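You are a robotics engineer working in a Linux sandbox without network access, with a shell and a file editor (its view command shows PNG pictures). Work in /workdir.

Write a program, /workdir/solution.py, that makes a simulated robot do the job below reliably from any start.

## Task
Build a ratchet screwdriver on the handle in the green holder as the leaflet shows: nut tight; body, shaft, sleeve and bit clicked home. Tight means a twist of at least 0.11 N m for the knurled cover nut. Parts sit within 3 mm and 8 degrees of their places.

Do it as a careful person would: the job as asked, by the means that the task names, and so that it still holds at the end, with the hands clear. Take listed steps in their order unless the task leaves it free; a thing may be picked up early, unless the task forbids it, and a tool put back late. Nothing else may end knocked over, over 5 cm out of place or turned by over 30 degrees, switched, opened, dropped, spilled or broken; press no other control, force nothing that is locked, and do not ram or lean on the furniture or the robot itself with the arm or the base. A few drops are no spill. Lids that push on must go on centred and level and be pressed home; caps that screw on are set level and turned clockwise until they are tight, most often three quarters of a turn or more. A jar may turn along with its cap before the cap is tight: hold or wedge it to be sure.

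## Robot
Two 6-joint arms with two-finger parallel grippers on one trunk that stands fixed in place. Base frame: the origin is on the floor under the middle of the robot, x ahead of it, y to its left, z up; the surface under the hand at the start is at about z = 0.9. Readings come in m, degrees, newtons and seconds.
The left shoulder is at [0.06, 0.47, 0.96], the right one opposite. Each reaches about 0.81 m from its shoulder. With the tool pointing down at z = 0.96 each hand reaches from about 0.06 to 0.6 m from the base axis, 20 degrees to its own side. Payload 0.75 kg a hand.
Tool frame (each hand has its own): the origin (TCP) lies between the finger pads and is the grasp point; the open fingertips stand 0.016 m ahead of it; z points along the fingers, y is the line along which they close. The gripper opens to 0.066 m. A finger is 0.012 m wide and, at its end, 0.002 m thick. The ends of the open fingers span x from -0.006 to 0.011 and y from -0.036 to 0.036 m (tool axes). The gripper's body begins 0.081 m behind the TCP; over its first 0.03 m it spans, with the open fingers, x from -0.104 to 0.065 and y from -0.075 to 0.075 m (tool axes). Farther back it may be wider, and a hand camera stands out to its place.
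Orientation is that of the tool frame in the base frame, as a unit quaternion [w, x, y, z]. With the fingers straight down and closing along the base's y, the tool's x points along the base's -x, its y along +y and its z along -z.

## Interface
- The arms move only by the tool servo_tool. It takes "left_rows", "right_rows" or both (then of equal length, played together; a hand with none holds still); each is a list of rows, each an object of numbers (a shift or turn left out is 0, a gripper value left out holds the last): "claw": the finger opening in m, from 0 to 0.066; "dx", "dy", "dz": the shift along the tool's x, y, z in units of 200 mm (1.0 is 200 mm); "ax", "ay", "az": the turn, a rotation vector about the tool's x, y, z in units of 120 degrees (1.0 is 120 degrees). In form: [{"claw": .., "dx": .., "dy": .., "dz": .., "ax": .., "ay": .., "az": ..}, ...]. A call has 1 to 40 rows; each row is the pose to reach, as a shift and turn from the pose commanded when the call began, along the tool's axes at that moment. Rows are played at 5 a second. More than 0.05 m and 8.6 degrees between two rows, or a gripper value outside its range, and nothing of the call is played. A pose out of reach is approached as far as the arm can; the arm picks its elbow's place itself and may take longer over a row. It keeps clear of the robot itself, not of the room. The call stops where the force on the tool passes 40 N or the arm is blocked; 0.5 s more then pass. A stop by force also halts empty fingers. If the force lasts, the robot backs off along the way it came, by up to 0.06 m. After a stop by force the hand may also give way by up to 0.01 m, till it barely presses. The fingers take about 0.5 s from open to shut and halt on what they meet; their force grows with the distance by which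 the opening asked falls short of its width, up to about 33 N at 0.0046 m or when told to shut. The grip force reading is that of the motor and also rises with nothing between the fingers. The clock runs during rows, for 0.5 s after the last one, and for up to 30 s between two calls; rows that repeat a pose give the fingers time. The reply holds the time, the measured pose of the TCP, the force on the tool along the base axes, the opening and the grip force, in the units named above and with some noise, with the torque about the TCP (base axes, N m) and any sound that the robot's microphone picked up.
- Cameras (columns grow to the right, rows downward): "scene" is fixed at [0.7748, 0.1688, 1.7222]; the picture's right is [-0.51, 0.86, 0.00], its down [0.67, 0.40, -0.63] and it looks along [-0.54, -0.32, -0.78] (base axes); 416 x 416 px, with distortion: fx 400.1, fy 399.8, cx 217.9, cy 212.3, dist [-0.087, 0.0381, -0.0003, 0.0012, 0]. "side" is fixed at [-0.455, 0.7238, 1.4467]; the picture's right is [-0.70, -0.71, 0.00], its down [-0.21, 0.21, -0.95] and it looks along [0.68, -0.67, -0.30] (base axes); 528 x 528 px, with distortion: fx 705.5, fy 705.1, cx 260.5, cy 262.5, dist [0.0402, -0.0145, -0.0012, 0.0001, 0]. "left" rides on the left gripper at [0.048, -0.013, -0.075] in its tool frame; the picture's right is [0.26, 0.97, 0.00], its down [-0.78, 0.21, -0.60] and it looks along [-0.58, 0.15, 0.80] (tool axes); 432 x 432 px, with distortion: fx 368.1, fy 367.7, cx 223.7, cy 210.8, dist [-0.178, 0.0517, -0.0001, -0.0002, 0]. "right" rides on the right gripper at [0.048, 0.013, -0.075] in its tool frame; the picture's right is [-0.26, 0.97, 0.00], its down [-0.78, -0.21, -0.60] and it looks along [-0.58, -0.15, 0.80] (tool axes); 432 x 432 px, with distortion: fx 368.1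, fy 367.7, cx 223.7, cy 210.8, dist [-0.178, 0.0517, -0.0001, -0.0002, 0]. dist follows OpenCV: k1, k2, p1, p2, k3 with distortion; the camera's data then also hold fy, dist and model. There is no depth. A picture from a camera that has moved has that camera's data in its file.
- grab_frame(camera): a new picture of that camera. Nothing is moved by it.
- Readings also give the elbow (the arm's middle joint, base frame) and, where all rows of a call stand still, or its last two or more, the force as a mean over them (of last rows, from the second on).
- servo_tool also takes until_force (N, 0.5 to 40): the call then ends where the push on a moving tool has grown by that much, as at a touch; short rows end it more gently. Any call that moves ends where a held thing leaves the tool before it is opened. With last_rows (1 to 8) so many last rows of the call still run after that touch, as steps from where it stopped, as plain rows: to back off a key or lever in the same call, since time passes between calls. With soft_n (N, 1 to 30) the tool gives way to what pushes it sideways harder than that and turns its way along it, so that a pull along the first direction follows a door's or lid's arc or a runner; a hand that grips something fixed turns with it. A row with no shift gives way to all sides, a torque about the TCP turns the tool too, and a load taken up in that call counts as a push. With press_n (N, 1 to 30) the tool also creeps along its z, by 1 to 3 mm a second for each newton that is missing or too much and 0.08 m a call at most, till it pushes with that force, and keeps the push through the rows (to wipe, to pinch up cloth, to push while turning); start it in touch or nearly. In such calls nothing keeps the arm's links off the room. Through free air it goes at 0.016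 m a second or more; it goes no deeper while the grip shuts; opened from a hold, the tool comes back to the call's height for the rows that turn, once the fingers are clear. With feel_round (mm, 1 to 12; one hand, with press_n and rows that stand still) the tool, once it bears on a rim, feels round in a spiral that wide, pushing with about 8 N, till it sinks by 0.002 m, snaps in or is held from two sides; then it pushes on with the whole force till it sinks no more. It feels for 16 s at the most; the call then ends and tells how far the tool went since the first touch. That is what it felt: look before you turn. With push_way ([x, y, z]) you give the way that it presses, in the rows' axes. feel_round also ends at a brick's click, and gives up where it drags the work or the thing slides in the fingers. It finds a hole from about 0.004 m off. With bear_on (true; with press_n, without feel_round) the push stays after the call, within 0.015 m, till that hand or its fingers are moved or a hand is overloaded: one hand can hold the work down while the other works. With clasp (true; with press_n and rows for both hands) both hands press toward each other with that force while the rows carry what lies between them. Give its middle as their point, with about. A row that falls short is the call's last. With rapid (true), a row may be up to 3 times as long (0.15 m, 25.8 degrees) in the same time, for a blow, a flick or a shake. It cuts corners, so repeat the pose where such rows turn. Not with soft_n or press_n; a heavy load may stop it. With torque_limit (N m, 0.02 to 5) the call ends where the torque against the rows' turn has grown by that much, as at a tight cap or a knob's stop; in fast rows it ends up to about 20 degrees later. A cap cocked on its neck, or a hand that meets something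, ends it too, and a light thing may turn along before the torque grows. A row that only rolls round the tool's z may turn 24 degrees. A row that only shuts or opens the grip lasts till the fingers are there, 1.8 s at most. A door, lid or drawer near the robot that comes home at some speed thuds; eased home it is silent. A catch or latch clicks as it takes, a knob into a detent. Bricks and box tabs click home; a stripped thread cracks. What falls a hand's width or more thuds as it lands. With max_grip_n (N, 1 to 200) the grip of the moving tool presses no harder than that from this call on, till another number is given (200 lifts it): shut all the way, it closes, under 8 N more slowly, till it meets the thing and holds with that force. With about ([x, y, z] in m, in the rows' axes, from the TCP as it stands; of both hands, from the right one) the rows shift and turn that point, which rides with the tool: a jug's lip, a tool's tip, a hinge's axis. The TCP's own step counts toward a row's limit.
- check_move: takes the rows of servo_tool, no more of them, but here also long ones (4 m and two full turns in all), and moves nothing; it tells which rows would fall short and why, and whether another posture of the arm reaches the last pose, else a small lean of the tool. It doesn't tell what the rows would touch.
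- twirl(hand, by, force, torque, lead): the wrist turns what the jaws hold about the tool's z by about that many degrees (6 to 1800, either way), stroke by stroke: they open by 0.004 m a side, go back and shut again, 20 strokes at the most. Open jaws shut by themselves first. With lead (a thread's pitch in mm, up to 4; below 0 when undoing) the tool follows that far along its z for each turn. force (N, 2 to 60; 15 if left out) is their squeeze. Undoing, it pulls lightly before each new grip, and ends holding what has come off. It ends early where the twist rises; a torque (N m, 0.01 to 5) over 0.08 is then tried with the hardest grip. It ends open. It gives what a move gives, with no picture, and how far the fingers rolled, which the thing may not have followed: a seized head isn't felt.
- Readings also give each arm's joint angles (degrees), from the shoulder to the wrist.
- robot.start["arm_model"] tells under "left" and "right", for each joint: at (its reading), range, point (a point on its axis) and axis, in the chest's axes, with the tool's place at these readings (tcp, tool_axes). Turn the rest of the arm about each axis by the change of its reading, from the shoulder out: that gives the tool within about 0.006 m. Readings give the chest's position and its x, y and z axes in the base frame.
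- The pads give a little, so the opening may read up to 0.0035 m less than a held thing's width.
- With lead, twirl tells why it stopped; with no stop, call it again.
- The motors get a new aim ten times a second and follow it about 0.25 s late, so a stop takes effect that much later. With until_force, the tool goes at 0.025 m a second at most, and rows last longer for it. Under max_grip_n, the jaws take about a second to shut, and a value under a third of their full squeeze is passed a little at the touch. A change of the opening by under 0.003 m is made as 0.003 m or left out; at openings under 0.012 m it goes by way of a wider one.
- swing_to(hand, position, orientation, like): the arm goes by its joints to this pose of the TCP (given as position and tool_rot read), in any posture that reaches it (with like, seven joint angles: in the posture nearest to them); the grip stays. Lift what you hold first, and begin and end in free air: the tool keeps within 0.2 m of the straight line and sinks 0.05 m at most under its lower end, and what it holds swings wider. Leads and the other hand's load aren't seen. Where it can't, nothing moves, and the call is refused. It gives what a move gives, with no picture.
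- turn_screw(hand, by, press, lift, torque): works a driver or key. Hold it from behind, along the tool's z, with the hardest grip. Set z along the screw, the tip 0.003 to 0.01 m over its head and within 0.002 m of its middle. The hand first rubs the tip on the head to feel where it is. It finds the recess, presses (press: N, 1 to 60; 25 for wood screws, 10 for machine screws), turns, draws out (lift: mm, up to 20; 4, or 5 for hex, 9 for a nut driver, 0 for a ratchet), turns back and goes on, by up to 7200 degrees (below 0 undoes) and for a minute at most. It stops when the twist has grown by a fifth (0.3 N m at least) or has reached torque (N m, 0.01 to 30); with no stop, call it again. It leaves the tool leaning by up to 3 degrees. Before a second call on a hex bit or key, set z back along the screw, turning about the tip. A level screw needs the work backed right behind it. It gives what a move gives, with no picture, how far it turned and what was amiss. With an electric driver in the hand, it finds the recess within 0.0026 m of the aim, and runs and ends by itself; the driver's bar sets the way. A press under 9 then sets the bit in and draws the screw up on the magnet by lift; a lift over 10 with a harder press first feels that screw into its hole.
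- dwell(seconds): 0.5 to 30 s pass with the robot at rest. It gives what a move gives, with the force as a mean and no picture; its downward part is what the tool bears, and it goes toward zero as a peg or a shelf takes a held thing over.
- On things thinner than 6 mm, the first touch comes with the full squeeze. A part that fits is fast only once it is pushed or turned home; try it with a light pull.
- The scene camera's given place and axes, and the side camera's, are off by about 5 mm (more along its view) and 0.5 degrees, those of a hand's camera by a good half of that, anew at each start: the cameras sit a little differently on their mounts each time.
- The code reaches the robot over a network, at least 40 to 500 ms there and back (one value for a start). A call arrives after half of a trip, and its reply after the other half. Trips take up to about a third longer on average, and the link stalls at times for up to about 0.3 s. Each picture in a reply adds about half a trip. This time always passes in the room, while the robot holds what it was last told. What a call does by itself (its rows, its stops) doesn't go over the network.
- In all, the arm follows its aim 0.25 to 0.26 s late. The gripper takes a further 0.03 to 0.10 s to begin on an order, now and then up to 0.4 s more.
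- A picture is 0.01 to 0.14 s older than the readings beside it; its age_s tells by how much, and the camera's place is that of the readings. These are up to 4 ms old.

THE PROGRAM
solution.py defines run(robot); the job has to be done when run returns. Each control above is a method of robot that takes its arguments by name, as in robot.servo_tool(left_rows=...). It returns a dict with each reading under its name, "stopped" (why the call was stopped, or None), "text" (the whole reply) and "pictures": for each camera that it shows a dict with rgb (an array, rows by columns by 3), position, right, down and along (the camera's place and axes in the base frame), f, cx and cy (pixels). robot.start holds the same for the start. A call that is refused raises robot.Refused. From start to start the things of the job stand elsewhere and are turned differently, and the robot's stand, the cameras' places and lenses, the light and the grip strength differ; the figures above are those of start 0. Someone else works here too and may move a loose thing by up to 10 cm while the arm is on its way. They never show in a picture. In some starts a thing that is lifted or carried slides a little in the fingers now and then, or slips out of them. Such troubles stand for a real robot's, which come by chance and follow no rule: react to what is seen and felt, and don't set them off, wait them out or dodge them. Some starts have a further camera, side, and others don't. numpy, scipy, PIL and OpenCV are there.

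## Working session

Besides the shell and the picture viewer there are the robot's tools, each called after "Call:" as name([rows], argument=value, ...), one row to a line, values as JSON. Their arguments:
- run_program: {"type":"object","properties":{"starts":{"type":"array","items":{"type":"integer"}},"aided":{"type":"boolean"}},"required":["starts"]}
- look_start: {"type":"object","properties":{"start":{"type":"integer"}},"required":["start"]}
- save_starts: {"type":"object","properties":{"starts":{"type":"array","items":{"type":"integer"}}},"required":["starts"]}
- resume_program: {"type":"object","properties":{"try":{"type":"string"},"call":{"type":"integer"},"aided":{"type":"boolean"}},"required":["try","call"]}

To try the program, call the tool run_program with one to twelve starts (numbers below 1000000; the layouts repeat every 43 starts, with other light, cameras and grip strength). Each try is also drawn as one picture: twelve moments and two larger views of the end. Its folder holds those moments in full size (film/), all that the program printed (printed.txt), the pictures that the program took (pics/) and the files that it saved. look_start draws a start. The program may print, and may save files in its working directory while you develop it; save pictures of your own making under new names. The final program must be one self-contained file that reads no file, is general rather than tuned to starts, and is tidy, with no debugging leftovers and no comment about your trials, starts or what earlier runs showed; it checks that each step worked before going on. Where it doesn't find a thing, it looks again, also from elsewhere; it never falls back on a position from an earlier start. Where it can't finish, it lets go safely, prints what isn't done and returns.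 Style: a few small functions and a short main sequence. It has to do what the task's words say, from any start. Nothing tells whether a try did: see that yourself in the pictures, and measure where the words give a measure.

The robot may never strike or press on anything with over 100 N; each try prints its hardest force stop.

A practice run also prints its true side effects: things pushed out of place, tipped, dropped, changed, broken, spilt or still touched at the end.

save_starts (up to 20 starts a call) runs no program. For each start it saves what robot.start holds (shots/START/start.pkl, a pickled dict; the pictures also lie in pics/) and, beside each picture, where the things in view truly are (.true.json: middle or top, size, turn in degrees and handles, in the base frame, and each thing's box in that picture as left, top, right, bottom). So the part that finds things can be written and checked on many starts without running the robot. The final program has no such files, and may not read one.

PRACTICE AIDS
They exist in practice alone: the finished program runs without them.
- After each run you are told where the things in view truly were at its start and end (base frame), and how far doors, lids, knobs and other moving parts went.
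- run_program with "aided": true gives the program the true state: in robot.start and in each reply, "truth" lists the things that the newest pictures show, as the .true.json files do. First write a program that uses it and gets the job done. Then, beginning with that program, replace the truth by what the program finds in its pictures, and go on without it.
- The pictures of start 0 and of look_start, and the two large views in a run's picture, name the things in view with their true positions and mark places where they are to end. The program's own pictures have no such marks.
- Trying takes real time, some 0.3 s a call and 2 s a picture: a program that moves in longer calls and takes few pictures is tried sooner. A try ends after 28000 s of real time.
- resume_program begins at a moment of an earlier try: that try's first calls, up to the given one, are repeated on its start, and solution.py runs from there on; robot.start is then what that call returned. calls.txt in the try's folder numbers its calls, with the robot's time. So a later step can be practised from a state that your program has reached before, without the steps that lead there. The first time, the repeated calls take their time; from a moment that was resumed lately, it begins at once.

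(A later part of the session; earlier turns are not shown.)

```bash
cd /workdir/src; cat mk.sh; cat a_geo.py b_vis.py c_mod.py
```

```text
cd /workdir/src; cat a_geo.py b_vis.py c_mod.py d_hand.py e_bench.py f_plan.py g_look.py h_work.py > ../dev/libx.py; cat ../dev/libx.py "$@" > ../solution.py; python -c "import ast;ast.parse(open('../solution.py').read())"
"""Builds the ratchet screwdriver on the handle in the green holder.

Poses are 4x4 matrices in the base frame, in metres; the sizes of things are in millimetres.
"""
from collections import namedtuple
from contextlib import suppress
from copy import copy
from itertools import combinations, product

import cv2
import numpy as np
from scipy.spatial import ConvexHull
from scipy.spatial.transform import Rotation

MM, DEG = 1e-3, np.pi / 180
UNITS = np.repeat([MM, DEG], 3)
TABLE = 0.9


class Mishap(Exception):
    """A step that has not worked."""


def require(condition, trouble):
    if not condition:
        raise Mishap(trouble)


# ---------------------------------------------------------------- poses

def turn(vector):
    return cv2.Rodrigues(np.asarray(vector, float))[0]


def frame(place=(0, 0, 0), axes=np.eye(3)):
    pose = np.eye(4)
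    pose[:3, :3], pose[:3, 3] = axes, place
    return pose


def shift(x=0, y=0, z=0):
    return frame(np.array([x, y, z]) * MM)


def spin(x=0, y=0, z=0):
    return frame(axes=turn(np.array([x, y, z]) * DEG))


def inv(pose):
    return frame(-pose[:3, :3].T @ pose[:3, 3], pose[:3, :3].T)


def apply(pose, points):
    return points @ pose[:3, :3].T + pose[:3, 3]


def nudged(pose, change):
    """The pose shifted and turned about its own origin by a 6-vector in its parent's axes."""
    return frame(pose[:3, 3] + change[:3], turn(change[3:]) @ pose[:3, :3])


def change(start, end):
    return np.r_[end[:3, 3] - start[:3, 3], Rotation.from_matrix(end[:3, :3] @ start[:3, :3].T).as_rotvec()]


def between(start, end, step, angle):
    """Poses along the straight way from start to end, at most step mm and angle degrees apart."""
    whole = change(start, end)
    count = int(max(np.linalg.norm(whole[:3]) / (step * MM), np.linalg.norm(whole[3:]) / (angle * DEG))) + 1
    return [nudged(start, whole * (k + 1) / count) for k in range(count)]


def azimuth(vector):
    return np.arctan2(vector[1], vector[0]) / DEG


def upright(pose):
    return pose[2, 2] > 0.7


def turned(pose, step):
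    """The pose turned about its own z in steps of so many degrees."""
    return np.array([pose @ spin(z=angle) for angle in range(0, 360, step)])


def grid(xs, ys, step, z=TABLE):
    return np.array([*product(np.arange(*xs, step * MM), np.arange(*ys, step * MM), [z])])


# ---------------------------------------------------------------- the arms' kinematics

SHOULDER = {'left': np.array([0.06, 0.47, 0.96]), 'right': np.array([0.06, -0.47, 0.96])}
UPPER_ARM, FOREARM, WRIST_TO_TCP, ELBOW_BEND = 0.3059, 0.3, 0.1997, 11.25 * DEG
RANGES = np.array([[-170, -100, 15, -170, 0, -166], [170, 66, 173, 170, 122, 166]]) * DEG
MIRROR = -1, 1, 1, -1, 1, -1  # the signs of the left arm's own readings


def forward(side, q):
    waist = turn([0, 0, q[0]])
    upper, fore = waist @ turn([0, q[1] + ELBOW_BEND, 0]), waist @ turn([0, q[1] + q[2], 0])
    axes = fore @ turn([0, 0, q[3]]) @ turn([0, q[4], 0]) @ turn([0, 0, q[5]])
    return frame(SHOULDER[side] + upper[:, 2] * UPPER_ARM + fore[:, 2] * FOREARM + axes[:, 2] * WRIST_TO_TCP, axes)


def joints(side, pose):
    """The joint angles for a pose of the TCP, or for a stack of them; beyond reach, those of the stretched arm."""
    x, y, z = (pose[..., :3, 3] - pose[..., :3, 2] * WRIST_TO_TCP - SHOULDER[side]).T
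    elbow = np.arccos(np.clip((x * x + y * y + z * z - UPPER_ARM ** 2 - FOREARM ** 2) / (2 * UPPER_ARM * FOREARM), -1, 1))
    waist = np.arctan2(y, x)
    upper = np.arctan2(np.hypot(x, y), z) - np.arctan2(FOREARM * np.sin(elbow), UPPER_ARM + FOREARM * np.cos(elbow))
    cw, sw, cf, sf = np.cos(waist), np.sin(waist), np.cos(upper + elbow), np.sin(upper + elbow)
    fore = np.array([[cw * cf, sw * cf, -sf], [-sw, cw, 0 * cw], [cw * sf, sw * sf, cf]])
    w = np.einsum('ij...,kj...->ik...', fore, pose[..., :3, :3].T.copy())
    return np.array([waist, upper - ELBOW_BEND, elbow + ELBOW_BEND,
                     np.arctan2(w[1, 2], w[0, 2]), np.arccos(np.clip(w[2, 2], -1, 1)), np.arctan2(w[2, 1], -w[2, 0])]).T


def pointing(heading, lean):
    """Fingers down, leaning out along the heading by lean degrees, with the camera behind them."""
    return spin(z=heading) @ spin(y=180 - lean)


# ---------------------------------------------------------------- shapes, and fitting them to pictures

def polygon(radius, z, count=20, start=0):
    angles = start * DEG + np.arange(count) * 2 * np.pi / count
    return np.c_[radius * np.cos(angles), radius * np.sin(angles), np.full(count, z)]


def hexagon(flats, z):
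    return polygon(flats / np.sqrt(3), z, 6, 30)


def oblong(x, y, z):
    return np.array([[x, y, z], [-x, y, z], [-x, -y, z], [x, -y, z]], float)


class Shape:
    """The edges of a rigid thing, the convex blocks that it fills, points on their skin and the holes in their tops."""

    def __init__(self):
        self.lines, self.rings, self.walls, self.blocks, self.holes = [], [], [], [], []
        self.skin = np.zeros((0, 3))

    def mask(self):
        """The same without edges: it only hides other things."""
        mask = Shape()
        mask.blocks, mask.skin = self.blocks, self.skin
        return mask

    def path(self, points):
        self.lines += list(zip(points[:-1] * MM, points[1:] * MM))
        return self

    def loop(self, points):
        return self.path(np.r_[points, points[:1]])

    def ring(self, radius, z, at=(0, 0)):
        self.rings.append((radius * MM, np.array([*at, z]) * MM))
        return self

    def block(self, *points):
        hull = ConvexHull(np.vstack(points) * MM)
        self.blocks.append(np.unique(hull.equations.round(7), axis=0))
        corners = hull.points[hull.simplices]
        skin = np.linspace(corners, np.roll(corners, 1, 1), 10).reshape(-1, 3)
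        self.skin = np.vstack([self.skin, hull.points, skin[np.unique(skin // (5 * MM), axis=0, return_index=True)[1]]])
        return self

    def hole(self, mouth):
        self.holes.append((ConvexHull(mouth[:, :2] * MM).equations, mouth[0, 2] * MM))
        return self

    def cylinder(self, radius, low, high, taper=0):
        self.walls.append((radius * MM, low * MM, high * MM, taper))
        return self.block(polygon(radius, low), polygon(radius - taper * (high - low), high))

    def prism(self, low, high):
        self.lines += list(zip(low * MM, high * MM))
        return self.block(low, high)

    def edges(self, eye, step):
        """Points along the edges and the outline as seen from eye, and the edges' directions."""
        points, ways, lines = [np.zeros((0, 3))], [np.zeros((0, 3))], list(self.lines)
        for radius, low, high, taper in self.walls:
            radii = radius - taper * (np.array([low, high, eye[2]]) - low)
            if abs(radii[2]) < np.hypot(*eye[:2]):
                for a in np.arctan2(eye[1], eye[0]) + np.arccos(radii[2] / np.hypot(*eye[:2])) * np.array([1, -1]):
                    lines.append(np.c_[radii[:2] * np.cos(a), radii[:2] * np.sin(a), [low, high]])
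        for a, b in lines:
            count = int(np.clip(np.linalg.norm(b - a) / step, 1, 60))
            points.append(a + np.outer((np.arange(count) + 0.5) / count, b - a))
            ways.append(np.tile((b - a) / np.linalg.norm(b - a), (count, 1)))
        for radius, middle in self.rings:
            circle = polygon(1, 0, int(np.clip(2 * np.pi * radius / step, 10, 72)))
            points.append(circle * radius + middle)
            ways.append(circle[:, [1, 0, 2]] * [-1, 1, 0])
        return np.vstack(points), np.vstack(ways)

    def hides(self, eye, points, margin):
        hidden = np.zeros(len(points), bool)
        for planes in self.blocks:
            a, b = planes[:, :3] @ eye + planes[:, 3] - margin, points @ planes[:, :3].T + planes[:, 3] - margin
            cut = a / np.where(a == b, 1, a - b)
            enter, leave = np.where((a > 0) & (b <= 0), cut, 0).max(1), np.where((a <= 0) & (b > 0), cut, 1).min(1)
            hidden |= ~((a > 0) & (b > 0)).any(1) & (enter < leave)
        for sides, z in self.holes:
            mouth = points + (eye - points) * ((z - points[:, 2]) / (eye[2] - points[:, 2]))[:, None]
            inside = [(p[:, :2] @ sides[:, :2].T + sides[:, 2]).max(1) < 0.1 * MM for p in (points, mouth)]
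            hidden &= ~((points[:, 2] < z) & inside[0] & inside[1] & (eye[2] > z))
        return hidden

    def distance(self, points):
        """Roughly how far outside the shape each point lies."""
        return np.min([(points @ planes[:, :3].T + planes[:, 3]).max(1) for planes in self.blocks], axis=0)


class Picture:
    def __init__(self, data):
        self.rgb, self.size = data['rgb'], len(data['rgb'])
        self.lens = np.array([[data['f'], 0, data['cx']], [0, data['fy'], data['cy']], [0, 0, 1]])
        self.distortion = np.asarray(data['dist'], float)
        axes = np.array([data['right'], data['down'], data['along']]).T
        self.pose = frame(data['position'], Rotation.from_matrix(axes).as_matrix())
        self.smooth = cv2.GaussianBlur(self.rgb.astype(np.float32) + 25, (0, 0), 0.7)
        self.free, self.maps = np.ones((self.size, self.size), bool), {}

    def pixels(self, points):
        x, y = (points[..., k] / np.maximum(points[..., 2], 1e-3) for k in (0, 1))
        k1, k2, p1, p2, _ = self.distortion
        r2 = np.minimum(x * x + y * y, 2)
        gain = 1 + r2 * (k1 + r2 * k2)
        gain += 2 * (p1 * y + p2 * x)
        return np.stack([x * gain + p2 * r2, y * gain + p1 * r2], -1) * self.lens.diagonal()[:2] + self.lens[:2, 2]

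    def rays(self, pixels):
        flat = cv2.undistortPointsIter(np.asarray(pixels, float).reshape(-1, 1, 2), self.lens, self.distortion,
                                       None, None, (3, 20, 1e-6))[:, 0]
        return np.c_[flat, np.ones(len(flat))]

    def colours(self, pixels):
        pixels = pixels.astype(np.float32)
        return cv2.remap(self.smooth, pixels[..., 0], pixels[..., 1], cv2.INTER_LINEAR, borderMode=cv2.BORDER_REPLICATE)

    def outline(self, shapes, spacing=4):
        """The edge points in view of [(shape, pose in the camera)]: owners, places, pixels and normals."""
        found = []
        for k, (shape, pose) in enumerate(shapes):
            eye = inv(pose)[:3, 3]
            points, ways = shape.edges(eye, spacing * np.linalg.norm(eye) / self.lens[0, 0])
            placed = apply(pose, points)
            pixels = self.pixels(placed)
            along = self.pixels(apply(pose, points + ways * 1e-4)) - pixels
            length = np.linalg.norm(along, axis=1) + 1e-9
            ok = (pixels > 3).all(1) & (pixels < self.size - 4).all(1) & (length * placed[:, 2] > 2.5e-5 * self.lens[0, 0])
            ok &= placed[:, 2] > 0.02
            for other, where in shapes:
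                if ok.any():
                    margin = -0.2 * MM if other.lines or other.rings else 0.8 * MM
                    ok[ok] = ~other.hides(inv(where)[:3, 3], apply(inv(where), placed[ok]), margin)
            found.append((np.full(ok.sum(), k), placed[ok], pixels[ok], (along[:, ::-1] * [1, -1] / length[:, None])[ok]))
        return [np.concatenate(column) for column in zip(*found)]

    def cover(self, shapes):
        """Leaves what [(shape, pose in the camera)] fill out of the ratings."""
        cells = np.mgrid[1:self.size:3, 1:self.size:3].T
        far, taken = self.rays(cells) * 3, False
        for shape, pose in shapes:
            taken |= shape.hides(inv(pose)[:3, 3], apply(inv(pose), far), 1.2 * MM)
        taken = cv2.resize(np.float32(taken).reshape(cells.shape[:2]), self.free.shape)
        self.free, self.maps = self.free & (taken == 0), {}

    def shows(self, pixels):
        """Which of the pixels lie in the picture and aren't covered."""
        cells = np.clip(pixels + 1.5, 0, self.size + 1).astype(int)
        return np.pad(self.free, 1)[cells[..., 1], cells[..., 0]]

    def stands_out(self, inner, outer):
        """For rows of inner and outer pixels: up to 1, how far the inner alone differ from the outer ones' usual colour."""
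        hidden = [np.repeat(~self.shows(pixels)[..., None], 3, -1) for pixels in (inner, outer)]
        colours = [np.ma.array(np.log(self.colours(pixels)), mask=mask) for pixels, mask in zip((inner, outer), hidden)]
        ground, shares = np.ma.median(colours[1], axis=1, keepdims=True), []
        for ratio in (colour - ground for colour in colours):
            difference = np.sqrt(0.08 * ratio.mean(2) ** 2 + 3 * ratio.var(2))
            shares.append((difference ** 2 / (difference ** 2 + 0.06 ** 2)).mean(1).filled(0))
        return (shares[0] - shares[1]) * (hidden[1].mean((1, 2)) < 0.6)

    def rate(self, pixels, normals, blur):
        """How well each set of pixels lies on edges with these normals, give or take blur pixels."""
        if blur not in self.maps:
            light = cv2.GaussianBlur(np.log(self.smooth), (0, 0), 0.3 + blur / 6)
            gx, gy, maps = cv2.Sobel(light, -1, 1, 0) / 8, cv2.Sobel(light, -1, 0, 1) / 8, []
            for c, s, _ in polygon(1, 0, 16)[:8]:
                edge = np.maximum(np.linalg.norm(gx * c + gy * s, axis=2) - np.linalg.norm(gx * s - gy * c, axis=2), 0)
                edge = cv2.dilate(np.float32(edge / (edge + 0.04) * self.free), np.ones((blur // 2 * 2 + 1,) * 2))
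                edge = cv2.GaussianBlur(edge, (0, 0), blur * 0.6) - 0.7 * cv2.GaussianBlur(edge, (0, 0), 4 + 2 * blur)
                maps.append(np.pad(edge * self.free, 1))
            self.maps[blur] = np.array(maps)
        ways = np.round(np.arctan2(normals[:, 1], normals[:, 0]) * 8 / np.pi).astype(int) % 8
        cells = np.clip(pixels + 1.5, 0, self.size + 1).astype(int)
        return self.maps[blur][ways, cells[..., 1], cells[..., 0]].sum(-1) / (len(ways) + 10)

    def steps(self, pixels, normals, reach):
        """The offsets along the normals of the four strongest colour steps near each pixel, and their trust."""
        offsets = np.arange(-reach - 1.5, reach + 1.6, 0.5)
        line = pixels[:, None] + normals[:, None] * offsets[None, :, None]
        profile = sum(self.colours(line + normals[:, None, ::-1] * [k, -k]) for k in (-1.2, 0, 1.2)) / 3
        rise, level = profile[:, 2:] - profile[:, :-2], profile[:, 1:-1]
        light = rise.sum(2) / level.sum(2)
        power = np.sqrt(light ** 2 + 2 * ((rise / level - light[..., None]) ** 2).sum(2))
        slope = power * level.mean(2)
        a, b, c = slope[:, :-2], slope[:, 1:-1], slope[:, 2:]
        peaks = np.where((b > a) & (b >= c), power[:, 1:-1], 0)
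        places = offsets[2:-2] + np.clip(0.25 * (a - c) / np.minimum(a - 2 * b + c, -1e-9), -1, 1)
        best = np.argsort(-peaks, 1)[:, :4]
        places, peaks = np.take_along_axis(places, best, 1), np.take_along_axis(peaks, best, 1)
        return places, peaks ** 2 / (peaks ** 2 + 0.03 ** 2) * np.sqrt(peaks / (peaks[:, :1] + 1e-9))


def linearised(picture, scene, z):
    """The outline of scene(z): owners, pixels, normals, and how the pixels move with z."""
    shapes = scene(z)
    owners, placed, pixels, normals = picture.outline(shapes)
    slopes = []
    for unit in np.eye(len(z)):
        moves = np.array([pose @ inv(old) for (_, pose), (_, old) in zip(scene(z + 1e-3 * unit), shapes)])[owners]
        slopes.append((picture.pixels(np.einsum('nij,nj->ni', moves[:, :3, :3], placed) + moves[:, :3, 3]) - pixels) / 1e-3)
    return owners, pixels, normals, np.array(slopes)


def guesses(picture, scene, count):
    """Likely values of z, by rating random ones on ever sharper edges and breeding from the best."""
    _, pixels, normals, slopes = linearised(picture, scene, np.zeros(count))
    if len(pixels) < 8:
        return []
    few, random = slice(0, None, len(pixels) // 200 + 1), np.random.default_rng(0)
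    pixels, normals, slopes = pixels[few], normals[few], slopes[:, few]
    scatter = np.median(np.linalg.norm(slopes, axis=(0, 2))) + 0.1
    best, noise = np.zeros((1, count)), 1.2
    for blur in [blur for blur in (12, 7, 4, 2) if blur <= max(scatter, 2)]:
        for _ in range(2):
            z = best[random.integers(len(best), size=1500)] + random.normal(0, noise, (1500, count))
            rates = picture.rate(pixels + np.tensordot(z, slopes, 1), normals, blur) - 0.002 * (z ** 2).sum(1)
            best, noise = z[np.argsort(-rates)[:30]], min(noise * 0.7, 1.2 * blur / scatter)
    return [best[0]]


def refined(picture, scene, z):
    """Lays the outline of scene(z) on the nearest edges. Returns a score, z, the points' owners and their match."""
    for reach in (7, 4, 2.5):
        owners, pixels, normals, slopes = linearised(picture, scene, z)
        if len(owners) < 8:
            return 0, z, owners, np.zeros(len(owners))
        places, trust = picture.steps(pixels, normals, reach)
        slopes, step = (slopes * normals).sum(2).T, np.zeros(len(z))
        for width in np.geomspace(reach * 0.6, max(0.6, reach * 0.2), 10):
            misses = places - (slopes @ step)[:, None]
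            match = trust * np.exp(-0.5 * (misses / width) ** 2)
            weights = match / (match.sum(1, keepdims=True) + 0.2) / max(1.0, width * 1.5) ** 2
            normal = slopes.T @ (slopes * weights.sum(1)[:, None]) + np.eye(len(z))
            step += np.linalg.solve(normal, slopes.T @ (weights * misses).sum(1) - z - step)
        z = z + step
    return (match.max(1).sum() - z @ z / 2) / (len(match) + 5), z, owners, match.max(1)


def fit(picture, scene, spread):
    """Adjusts x, expected near 0 within spread, till the [(shape, pose)] of scene(x) lie on the picture's edges.

    Returns a score, x, and for each edge point its shape's index and how well it is matched."""
    def scaled(z):
        return scene(z * spread)

    starts = [np.zeros(len(spread))] + guesses(picture, scaled, len(spread))
    score, z, owners, match = max((refined(picture, scaled, z) for z in starts), key=lambda result: result[0])
    return score, z * spread, owners, match


def search(picture, view, shapes, attitudes, spots, blur):
    """The poses, best first, in which a group of [(shape, pose)] suits the picture: these attitudes on these spots."""
    spots, found = spots[picture.shows(picture.pixels(apply(view, spots)))], []
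    tiles = np.round(spots / (0.25 * (inv(view)[2, 3] - TABLE))) @ [1, 100, 0]
    for tile in (spots[tiles == number] for number in np.unique(tiles)):
        for attitude in attitudes:
            base = view @ frame(tile.mean(0)) @ attitude
            _, placed, _, normals = picture.outline([(shape, base @ pose) for shape, pose in shapes], 2 * blur)
            rates = picture.rate(picture.pixels(placed + (tile - tile.mean(0))[:, None] @ view[:3, :3].T), normals, blur)
            found.append((rates.max(), frame(tile[rates.argmax()]) @ attitude))
    return [pose for _, pose in sorted(found, key=lambda entry: -entry[0])]


def specks(picture, view, spots, size):
    """The few spots on which something of about this size seems to lie."""
    spots = spots[::len(spots) // 30000 + 1]
    inner, outer = (picture.pixels(apply(view, spots[:, None] + polygon(radius, height, count) * MM))
                    for radius, height, count in ((1.5, 2.5, 5), (0.6 * size + 4, 0, 16)))
    rates, found = picture.stands_out(inner, outer) if len(spots) else np.zeros(0), []
    while len(found) < 4 and rates.max(initial=0) > 0.15:
        found.append(spots[rates.argmax()])
        rates[np.linalg.norm(spots - found[-1], axis=1) < 0.7 * size * MM] = 0
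    return found


def distinctness(picture, points):
    """How well the figure of these points, given in the camera, stands out from what is round it."""
    pixels = picture.pixels(points)
    hull = ConvexHull(pixels)
    corners = pixels[hull.vertices]
    rim = np.linspace(corners, np.roll(corners, 1, 0), 8).reshape(-1, 2)
    outward = hull.equations[(rim @ hull.equations[:, :2].T + hull.equations[:, 2]).argmax(1), :2]
    inner = 0.8 * pixels + 0.2 * pixels.mean(0)
    return picture.stands_out(inner[None], (rim + outward * (3 + 0.6 / points[:, 2].mean()))[None])[0]


# ---------------------------------------------------------------- the things

def body_shape():
    shape = Shape().prism(hexagon(12.7, 1), hexagon(12.7, 20)).cylinder(17.3, 20, 23.1).cylinder(15.3, 23.1, 43.2)
    shape.ring(17.3, 20).ring(17.3, 23.1).ring(15.3, 43.2).ring(14.45, 44).block(polygon(14.4, 44), polygon(14.4, 40))
    slot = np.array([[4.35, 7, 44], [4.35, 12.85, 44], [-4.35, 12.85, 44], [-4.35, 7, 44]])
    for side in ([1, 1, 1], [-1, -1, 1]):
        shape.path(slot * side).path(polygon(8.3, 44, 36, -55)[:12] * side).path(polygon(7.4, 43.1, 36, -50)[:11] * side)
    return shape.hole(polygon(8.3, 44))


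def board_shape():
    return Shape().loop(oblong(*BOARD, 0)).ring(3.87, 0, SPARE_HOLE).block(oblong(*BOARD, 0), oblong(*BOARD, -25))


def holder_shape():
    shape = Shape().loop(oblong(37.55, 49.45, 7.8)).block(oblong(37.5, 49.5, 0), oblong(37.5, 49.5, 7.8))
    shape.cylinder(26.7, 7.8, 63.6).ring(26.7, 7.8).ring(26.7, 63.6).ring(20.35, 63.6)
    return shape.ring(4.1, 11.8, (0, 38.7)).ring(4.1, 11.8, (0, -38.7))


def handle_shape():
    shape = Shape().ring(17.0, 107).loop(hexagon(13.1, 105.5)).hole(polygon(9, 107))
    return shape.block(polygon(14, 47), polygon(14, 99)).block(polygon(17, 101), polygon(17, 107))


def leaflet_shape():
    sheet = np.array([[-95, 210, 6], [-95, -210, 6], [56, -210, 265], [56, 210, 265]], float)
    return Shape().loop(sheet).loop(oblong(96, 210, 2)).block(sheet, oblong(96, 210, 1))


def finger_shape():
    """The finger on the tool's +y side, shut."""
    near, far, thick = np.array([8.8, 0, 16.15]), np.array([-1, -0.1, 15.9]), np.array([0, 1.58, 0])
    inner, back, outer = np.array([18.7, 5.66, -36]), np.array([-22.95, 6, -45]), np.array([18.26, 23.36, -32])
    shape = Shape().path(np.array([inner, near, far, back])).path(np.array([near + thick, outer]))
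    shape.block(near, far, near + thick, far + thick, inner, back, outer, [-19, 25, -45])
    return shape.block([(x, y, z) for x, z in ((21, -38), (33, -50), (33, -70), (0, -70), (0, -38)) for y in (5, 50)])


def gripper_shape():
    """The rail, the two cameras and the wrist."""
    shape = Shape()
    for x, length, width, front, back in ((0, 32, 75, -72, -102), (48, 18, 24, -68, -95),
                                          (-65, 40, 24, -81, -128), (0, 36, 36, -100, -230)):
        shape.block(oblong(length, width, front) + [x, 0, 0], oblong(length, width, back) + [x, 0, 0])
    return shape


FINGER, GRIPPER, FOREARM_SHAPE = finger_shape(), gripper_shape(), Shape().block(polygon(37, 0, 8), polygon(37, -300, 8))
TIP = shift(3.9, 0, 16)

SHAPES = {
    'body': body_shape(),
    'bush': Shape().cylinder(7, 0.3, 11.7).ring(7, 0.3).ring(6.65, 12).ring(4.9, 12).ring(4.33, 11).hole(polygon(4.9, 12)),
    'pawl': Shape().prism(oblong(4, 2.5, 1), oblong(4, 2.5, 26)).loop(oblong(4, 2.5, 26)).loop(oblong(4, 2.5, 1)),
    'gear': Shape().cylinder(4, 0.8, 9).cylinder(6.95, 9, 17).cylinder(5.56, 17, 30.7).ring(6.95, 9).ring(6.95, 17)
    .ring(5.15, 31).loop(hexagon(6.6, 29.9)).hole(polygon(4.8, 31)),
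    'collar': Shape().cylinder(19, 0, 13).ring(19, 0).ring(19, 13).ring(16.6, 13).ring(15.72, 11.9).ring(15.72, 0.8)
    .hole(polygon(16.6, 13)),
    'nut': Shape().cylinder(19.4, 0, 15).ring(19.4, 0).ring(18.74, 18).ring(7.07, 18).ring(6.1, 16.85).ring(16.3, 0)
    .block(polygon(18.7, 18), polygon(18.7, 14)).hole(polygon(7.07, 18)),
    'shaft': Shape().prism(hexagon(6.35, 1), hexagon(6.35, 12)).cylinder(5.5, 12, 14.5).cylinder(4, 14.5, 58.4)
    .cylinder(5.3, 60, 73.2).loop(hexagon(6.35, 0.2)).ring(5.5, 12).ring(5.5, 14.4).ring(4, 16).ring(4, 28).ring(4, 44.7)
    .ring(4, 58.4).ring(5.3, 60).ring(3.85, 74).ring(3.2, 73.5).hole(polygon(4.4, 74)),
    'magnet': Shape().cylinder(2.95, 0.6, 13.4).ring(2.95, 0.6).ring(2.95, 13.3),
    'sleeve': Shape().cylinder(7.5, 0.3, 28.5).ring(7.5, 0.3).ring(7.5, 28.5).ring(6.3, 30).loop(hexagon(6.6, 29))
    .ring(5.6, 0).hole(polygon(4.8, 30)),
    'bit': Shape().prism(hexagon(6.35, 0.5), hexagon(6.35, 14.5)).loop(hexagon(6.35, 0.3)).cylinder(2.85, 14.5, 20)
    .cylinder(2.8, 20, 24.7, 0.46),
}

# rack: its place on the board; seat: its place on the host; symmetry: degrees after which it fits again;
# grip, width, step: the height at which it is held, its width from there up, and the degrees between ways to hold it;
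# mouth, depth: how far above the seat its foot meets the host, and where it is let go; push: the opening to click it with
Kind = namedtuple('Kind', 'name rack host seat symmetry height grip width step mouth depth push')
KINDS = [
    Kind('body', (30, 100, -20), 'handle', (0, 0, 87), 180, 44, 32, 30.6, 15, 20, 2, 21),
    Kind('bush', (-30, 110, 0), 'body', (0, 0, 24), 30, 12, 7.2, 14, 15, 20, 16, None),
    Kind('pawl 1', (-30, 65, -9), 'body', (0, 10, 24), 180, 27, 18, 5, 180, 20, 5, None),
    Kind('pawl 2', (-30, 20, -9), 'body', (0, -10, 24), 180, 27, 18, 5, 180, 20, 5, None),
    Kind('gear', (30, 40, -9), 'body', (0, 0, 27), 60, 31, 22, 11.1, 15, 15, 4, None),
    Kind('collar', (30, -58, 0), 'body', (0, 0, 24), 360, 13, 3.5, 38, 15, 19.5, 0, None),
    Kind('nut', (30, -116, 0), 'body', (0, 0, 38), 30, 18, 5, 38.8, 15, 12, 4, None),
    Kind('shaft', (30, -10, -12), 'gear', (0, 0, 19), 60, 74, 28, 10.6, 15, 12, 3, 0),
    Kind('magnet', (-30, -25, -4), 'shaft', (0, 0, 65), 30, 14, 8.5, 5.9, 15, 9, 3, None),
    Kind('sleeve', (-30, -70, 0), 'shaft', (0, 0, 62), 60, 30, 18, 15, 15, 12, 2, 0),
    Kind('bit', None, 'sleeve', (0, 0, 17), 60, 25, 12, 6.35, 60, 13, 6, 14),
]
BOARD, SPARE_HOLE = np.array([62, 140]), (-30, -115)
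HOLES = np.array([kind.rack[:2] for kind in KINDS if kind.rack and kind.rack[2]] + [SPARE_HOLE])
```

```bash
cd /workdir/src; cat d_hand.py e_bench.py
```

```text
# ---------------------------------------------------------------- the hands

PLAY, SAG = np.array([[0.11, 1.0, 0.42, 0.17, 0.3, 0.17], [0, 1.15, 0.35, 0, 0.1, 0]]) * DEG
STIFFNESS = np.array([2.4, 2.65, 4.5, 0.9, 1.5, 0.15]) / DEG


class Hand:
    """One arm: its readings, corrected by what its camera has seen, and moves that allow for the joints' friction."""

    def __init__(self, robot, side):
        self.robot, self.side, self.reply = robot, side, robot.start
        self.aim, self.clicked, self.thudded = self.reading(), False, False
        self.offsets, self.checked, self.memory = np.zeros(6), None, []
        self.play, self.sag = PLAY, SAG
        across = 1 if side == 'right' else -1
        self.rest = frame([0.28, -0.45 * across, 1.18]) @ pointing(0, 0)
        self.mount = shift(48.25, 12.8 * across, -74.3) @ spin(z=-165.16 * across) @ spin(y=36.65) @ spin(z=-90)
        self.mount = self.mount @ nudged(np.eye(4), self.mount_error())

    def mount_error(self):
        """How the camera sits on its mount, by the fingers in its first picture."""
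        return fit(Picture(self.reply['pictures'][self.side]),
                   lambda x: self.fingers(inv(self.mount @ nudged(np.eye(4), x)), self.width(), FINGER),
                   np.array([2, 2, 4, 0.25, 0.25, 0.25]) * UNITS)[1]

    def read(self, name):
        return self.reply[f'{self.side}_{name}']

    def reading(self):
        return frame(self.read('position'), Rotation.from_quat(np.roll(self.read('tool_rot'), -1)).as_matrix())

    def width(self):
        return self.read('gripper_width') / MM

    def angles(self):
        return joints(self.side, self.reading())

    def pose(self):
        return forward(self.side, self.angles() + self.offsets)

    def correct(self, pose):
        """Takes this, which the camera has shown, for its true pose."""
        self.offsets, self.checked = joints(self.side, pose) - self.angles(), self.angles()
        self.memory.insert(0, (self.checked, self.offsets))

    def recall(self, pose):
        """Takes up the correction from the posture most like that of this pose; in a new posture it counts as unchecked."""
        if ways := [abs(angles - joints(self.side, pose)).sum() for angles, _ in self.memory]:
            self.offsets, self.checked = self.memory[np.argmin(ways)][1], self.checked if min(ways) < 120 * DEG else None

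    def resting(self):
        return np.linalg.norm((self.pose() - self.rest)[:3, 3]) < 0.06

    def doubt(self, scale=1):
        """By how many mm and degrees its pose may be off, after the way it has come since its camera checked it."""
        if self.checked is None:
            return np.repeat([6, 3], 3) * scale
        way = abs(self.angles() - self.checked).sum() / DEG
        return np.minimum(np.repeat([1, 0.3], 3) * min(0.5 + 0.04 * way, 4) * scale, 4.5)

    def fingers(self, tool, opening, shape=FINGER.mask()):
        return [(shape, tool @ frame([0, side * opening * MM / 2, 0], np.diag([1, side, 1]))) for side in (1, -1)]

    def limbs(self, tool, opening):
        pitch, roll = joints(self.side, tool)[4:] / DEG
        wrist = tool @ frame([0, 0, -WRIST_TO_TCP]) @ spin(z=-roll) @ spin(y=-pitch)
        return self.fingers(tool, opening) + [(GRIPPER, tool), (FOREARM_SHAPE, wrist)]

    def levers(self, point):
        """How far a point of the tool moves for each joint's turn."""
        q = self.angles() + self.offsets
        return np.array([(forward(self.side, q + 1e-5 * unit) - forward(self.side, q)) @ point[:, 3] / 1e-5
                         for unit in np.eye(6)])[:, :3]

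    def snap(self):
        return Picture(self.robot.grab_frame(camera=self.side)['pictures'][self.side])

    def send(self, aims, opening=None, lag=30, **options):
        """Plays poses as rows; the arm has to end within lag mm of them."""
        for first in range(0, len(aims), 40):
            rows = []
            for aim in aims[first:first + 40]:
                amounts = change(np.eye(4), inv(self.aim) @ aim) / np.repeat([0.2, 120 * DEG], 3)
                rows.append(dict(zip(('dx', 'dy', 'dz', 'ax', 'ay', 'az'), map(float, amounts))))
                if opening is not None:
                    rows[-1]['claw'] = float(min(opening, 66) * MM)
            self.reply = self.robot.servo_tool(**{f'{self.side}_rows': rows}, **options)
            self.clicked |= 'snap' in self.reply['text']
            self.thudded |= 'thud' in self.reply['text']
            held = forward(self.side, self.angles() - self.sag)
            trouble = self.reply['stopped'] or np.linalg.norm(held[:3, 3] - aim[:3, 3]) > lag * MM and 'the arm is held back'
            self.aim = held if trouble else aim
            require(not trouble, trouble)

    def swing(self, pose):
        """Through free air to a pose; this also makes sure where the arm is told to be."""
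        rotation = np.roll(Rotation.from_matrix(pose[:3, :3]).as_quat(), 1)
        like = np.insert(joints(self.side, pose) / DEG * np.where(self.side == 'left', MIRROR, 1), 2, 0)
        self.reply = self.robot.swing_to(hand=self.side, position=pose[:3, 3].tolist(), orientation=rotation.tolist(),
                                         like=like.tolist())
        self.aim = pose

    def grip(self, opening, force=200):
        self.send([self.aim] * 2, opening, max_grip_n=force)
        return self.width()

    def drive(self, goals, opening=None, learn=True):
        """Through joint angles: each joint is led by its play in the way it turns, and at the end eased again."""
        ways = np.clip(np.diff([self.angles(), *goals], axis=0) / (0.03 * DEG), -1, 1)
        for k in range(1, len(ways)):
            ways[k] = np.where(ways[k] == 0, ways[k - 1], ways[k])
        aims = [goal - self.sag + way * self.play for goal, way in zip(goals, ways)]
        aims = [forward(self.side, q) for q in aims + [aims[-1]] * 2 + [goals[-1] - self.sag]]
        self.send([aim for pair in zip([self.aim] + aims, aims) for aim in between(*pair, 48, 8.4)], opening)
        if learn:
            miss = np.clip(self.angles() - goals[-1], -1.5 * DEG, 1.5 * DEG)
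            lesson = np.array([0.2, 0.5, 0.25, 0.2, 0.25, 0.2]) * miss * (abs(ways[-1]) == 1)
            self.sag = np.clip(self.sag + 0.55 * lesson, SAG - 0.65 * DEG, SAG + 0.65 * DEG)
            self.play = np.clip(self.play - 0.45 * lesson * ways[-1], 0.5 * PLAY, 1.7 * PLAY)

    def way(self, poses, step):
        """Poses along straight ways from here through the given ones, turning as the joints would."""
        way = []
        for start, end in zip((self.pose(), *poses), poses):
            first, last = joints(self.side, start), joints(self.side, end)
            count = int(max(np.linalg.norm(end[:3, 3] - start[:3, 3]) / MM, 4 * abs(last - first).max() / DEG) / step) + 1
            for place, q in zip(np.linspace(start[:3, 3], end[:3, 3], count + 1)[1:], np.linspace(first, last, count + 1)[1:]):
                way.append(forward(self.side, np.clip(joints(self.side, frame(place, forward(self.side, q)[:3, :3])), *RANGES)))
        return np.array(way)

    def move(self, *poses, step=20, opening=None, learn=True):
        self.drive(joints(self.side, self.way(poses, step)) - self.offsets, opening, learn)

    def rise(self, height):
        self.move(shift(z=height) @ self.pose(), step=5)

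    def finest_joints(self, point):
        """The shoulder, for the height, and the two joints that move a point of the tool sideways most finely."""
        levers = self.levers(point)
        lengths = np.linalg.norm(levers, axis=1) + 1e-6
        coarseness = PLAY * lengths / MM + 0.08 / lengths
        return max(([1, *pair] for pair in combinations((0, 2, 3, 4), 2)),
                   key=lambda trio: abs(np.linalg.det(levers[trio])) / lengths[trio].prod() / coarseness[trio[1:]].sum())

    def settle(self, goal, point, within, slack=1):
        """Brings a point of the tool to its goal: within so many mm sideways, and slack mm in height.

        The joints stick and slip, so the last bit is tried with few of them, from a run-up, till it fits."""
        for count in range(20):
            trio, miss = self.finest_joints(point), change(self.pose() @ point, goal @ point)
            require(count < 2 or np.linalg.norm(miss[:2]) < 10 * MM, 'the hand is caught on something')
            per_mm = MM / np.linalg.norm(self.levers(point)[trio], axis=1)
            misses = np.linalg.solve(self.levers(point)[trio].T, miss[:3]) / per_mm
            needed = abs(misses) > np.array([slack, within, within]) * max(1, count / 10)
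            if (abs(misses) > [5, 3, 3]).any() or np.linalg.norm(miss[3:]) > 1.3 * DEG:
                self.move(goal)
            elif needed.any():
                run_up = -np.sign(misses) * [0, 2.4, 2.4] * (abs(misses) < 1.4)
                self.drive([self.angles() + step * needed * per_mm @ np.eye(6)[trio] for step in (run_up, run_up, misses)])
            else:
                break

    def above(self, goal, point):
        return (self.pose() @ point - goal @ point)[2, 3] / MM

    def dip(self, goal, point):
        """Down by the shoulder alone, so that no other joint slips, to the goal's height or till held up."""
        per_mm = np.eye(6)[1] * MM / np.linalg.norm(self.levers(point)[1])
        for extra in (0, 1.5, 3):
            rest = self.above(goal, point)
            if rest > 0.5:
                self.drive([self.angles() + per_mm * (rest + extra) * share for share in (0.3, 0.6, 1)], learn=False)

    def touch(self, point):
        """Down in short steps till held up."""
        for _ in range(8):
            self.dip(goal := shift(z=-3) @ self.pose(), point)
            if self.above(goal, point) > 1.8:
                break

    def enter(self, goal, point):
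        """Lines up a point of the tool so that the shoulder alone takes it through its goal, and does so."""
        per_mm = np.eye(6)[1] * MM / np.linalg.norm(self.levers(point)[1])
        self.settle(forward(self.side, joints(self.side, goal) - 4 * per_mm), point, 0.3, 2)
        self.dip(shift(z=-2) @ goal, point)

    def sink(self, goal, point):
        """Straight down in short stages to the goal or till held up. Returns whether it went freely all the way."""
        extra, free = 0, True
        while (rest := self.above(goal, point)) > 0.8 and extra < 7:
            self.move(shift(z=max(rest - 5, 0) - extra) @ goal, step=2, learn=False)
            extra = 0 if rest - self.above(goal, point) > 1 else extra + 2.5
            free = free and (not extra or rest < 3)
        return free

    def press(self, point, force):
        """Pushes straight down with a point of the tool, each joint led by its share of the load, and eases again."""
        load = -self.levers(point)[:, 2] * force / STIFFNESS + np.eye(6)[1] * self.play
        for shares in ((0.2, 0.4, 0.6, 0.8, 1, 1, 1, 1), (0.6, 0.3, 0)):
            self.send([forward(self.side, self.angles() - self.sag + load * share) for share in shares], lag=150)


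# ---------------------------------------------------------------- what is known of the bench

class Thing:
    """Something rigid, whose pose is kept relative to what carries it."""

    def __init__(self, name, shape, parent=None, local=np.eye(4), kind=None):
        self.name, self.shape, self.parent, self.local, self.kind = name, shape, parent, local, kind
        self.known, self.missed, self.misfits, self.width, self.leeway = False, False, 0, 0, 0

    def pose(self):
        return self.parent.pose() @ self.local if self.parent else self.local

    def root(self):
        return self.parent.root() if isinstance(self.parent, Thing) else self

    def points(self):
        return apply(self.pose(), self.shape.skin)

    def shown(self, matches, least, unseen=True):
        """Whether its edges are matched this well; less is asked of one that has proved hard to see."""
        return bool(matches[self] > least - min(self.leeway, 0.15)) if self in matches else unseen

    def put(self, parent, pose):
        self.parent, self.local = parent, inv(parent.pose()) @ pose if parent else pose


class Bench:
    def __init__(self, robot):
        self.robot, self.left, self.right = robot, Hand(robot, 'left'), Hand(robot, 'right')
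        self.hands = self.right, self.left
        self.board, self.holder = Thing('board', board_shape()), Thing('holder', holder_shape())
        self.leaflet = Thing('leaflet', leaflet_shape())
        self.handle = Thing('handle', handle_shape(), self.holder, shift(z=8))
        self.parts = [Thing(kind.name, SHAPES[kind.name.split()[0]], kind.rack and self.board, shift(*kind.rack or ()), kind)
                      for kind in KINDS]
        self.things = [self.board, self.holder, self.leaflet, self.handle, *self.parts]

    def known(self, but=None):
        return [thing for thing in self.things if thing.known and thing is not but]

    def host(self, part):
        return next(thing for thing in self.things if thing.name == part.kind.host)

    def seat(self, part):
        return self.host(part).pose() @ shift(*part.kind.seat)

    def finished(self, but):
        """A copy with the other parts on their seats."""
        later = copy(self)
        later.things = [copy(thing) if thing.kind and thing is not but else thing for thing in self.things]
        for part in later.known(but):
            if part.kind:
                part.parent, part.local = later.host(part), shift(*part.kind.seat)
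        return later

    def load(self, hand):
        return next((part for part in self.parts if part.parent is hand), None)

    def on_board(self, points):
        """How many mm inside the board's outline the points lie."""
        return (BOARD - abs(apply(inv(self.board.pose()), points)[..., :2]) / MM).min(-1)

    def footing(self, pose):
        """What carries a loose part in this pose: the board, or else nothing."""
        return self.board if pose[2, 3] > TABLE + 0.02 and self.on_board(pose[:3, 3]) > -10 else None

    def off_holes(self, points):
        """How many mm from the nearest of the board's holes the points lie."""
        return np.linalg.norm(apply(inv(self.board.pose()), points)[:, None, :2] / MM - HOLES, axis=2).min(1)

    def area(self, xs, ys, step):
        """A grid of spots on the table, laid out along the axes of the holder, which is screwed to it."""
        return apply(self.holder.pose(), grid(xs, ys, step, 0))

    def ground(self, points):
        """The spots under these points: on the board, on the holder's foot or on the table."""
        on_foot = (abs(apply(inv(self.holder.pose()), points)[:, :2]) < [37.5 * MM, 49.5 * MM]).all(1)
        return np.c_[points[:, :2], np.where(self.on_board(points) > 0, self.board.pose()[2, 3], TABLE + 7.8 * MM * on_foot)]


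class Obstacles:
    """Things that the hands have to keep clear of, but for so many mm of leeway."""

    def __init__(self, things, leeway=0):
        self.shapes, self.leeway = [(thing.shape, thing.pose()) for thing in things], leeway
        self.large = [(shape, inv(pose)) for shape, pose in self.shapes if np.ptp(shape.skin, axis=0).max() > 0.09]
        self.points, self.rooms = np.vstack([np.zeros((0, 3)), *(thing.points() for thing in things)]), {}

    def gaps(self, points):
        """How far the points lie outside each of the large ones."""
        return np.array([shape.distance(apply(back, points)) for shape, back in self.large])

    def room(self, hand, tool, opening, load=None):
        """The gap in mm between them and the hand with its load, less an allowance that grows away from the fingertips."""
        def least(gaps, points):
            allowance = np.minimum(0.06 * np.linalg.norm(points - (tool @ TIP)[:3, 3], axis=1), 10 * MM)
            return (gaps - allowance).min(initial=1) / MM

        key = hand.side, opening, (tool.round(5) + 0).tobytes()
        if key not in self.rooms:
            limbs = hand.limbs(tool, opening) + ([(load.shape, tool @ load.local)] if load else [])
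            own = np.vstack([apply(pose, shape.skin) for shape, pose in limbs]) + [0, 0, 2 * MM]
            gaps = [least(gap, own) for gap in (own[:, 2] - TABLE, *self.gaps(own))]
            for shape, pose in limbs:
                local = apply(inv(pose), self.points)
                near = ((local > shape.skin.min(0) - 0.03) & (local < shape.skin.max(0) + 0.03)).all(1)
                gaps.append(least(shape.distance(local[near]), self.points[near]))
            self.rooms[key] = min(gaps) + self.leeway
        return self.rooms[key]

    def near(self, pose):
        """Their points near a pose, other than those of the board."""
        return self.points[(abs(self.points - pose[:3, 3]).max(1) < 0.09) & (abs(self.points[:, 2] - TABLE - 0.025) > 1e-4)]

    def seen(self, hand, tool, points, opening=66):
        """Which of the points the hand's camera would see."""
        camera = tool @ hand.mount
        local = apply(inv(camera), points)
        seen = abs(local[:, :2]).max(1) < 0.52 * local[:, 2]
        for shape, pose in self.shapes + hand.fingers(tool, opening):
            seen[seen] = ~shape.hides((inv(pose) @ camera)[:3, 3], apply(inv(pose), points[seen]), -0.2 * MM)
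        return seen
```

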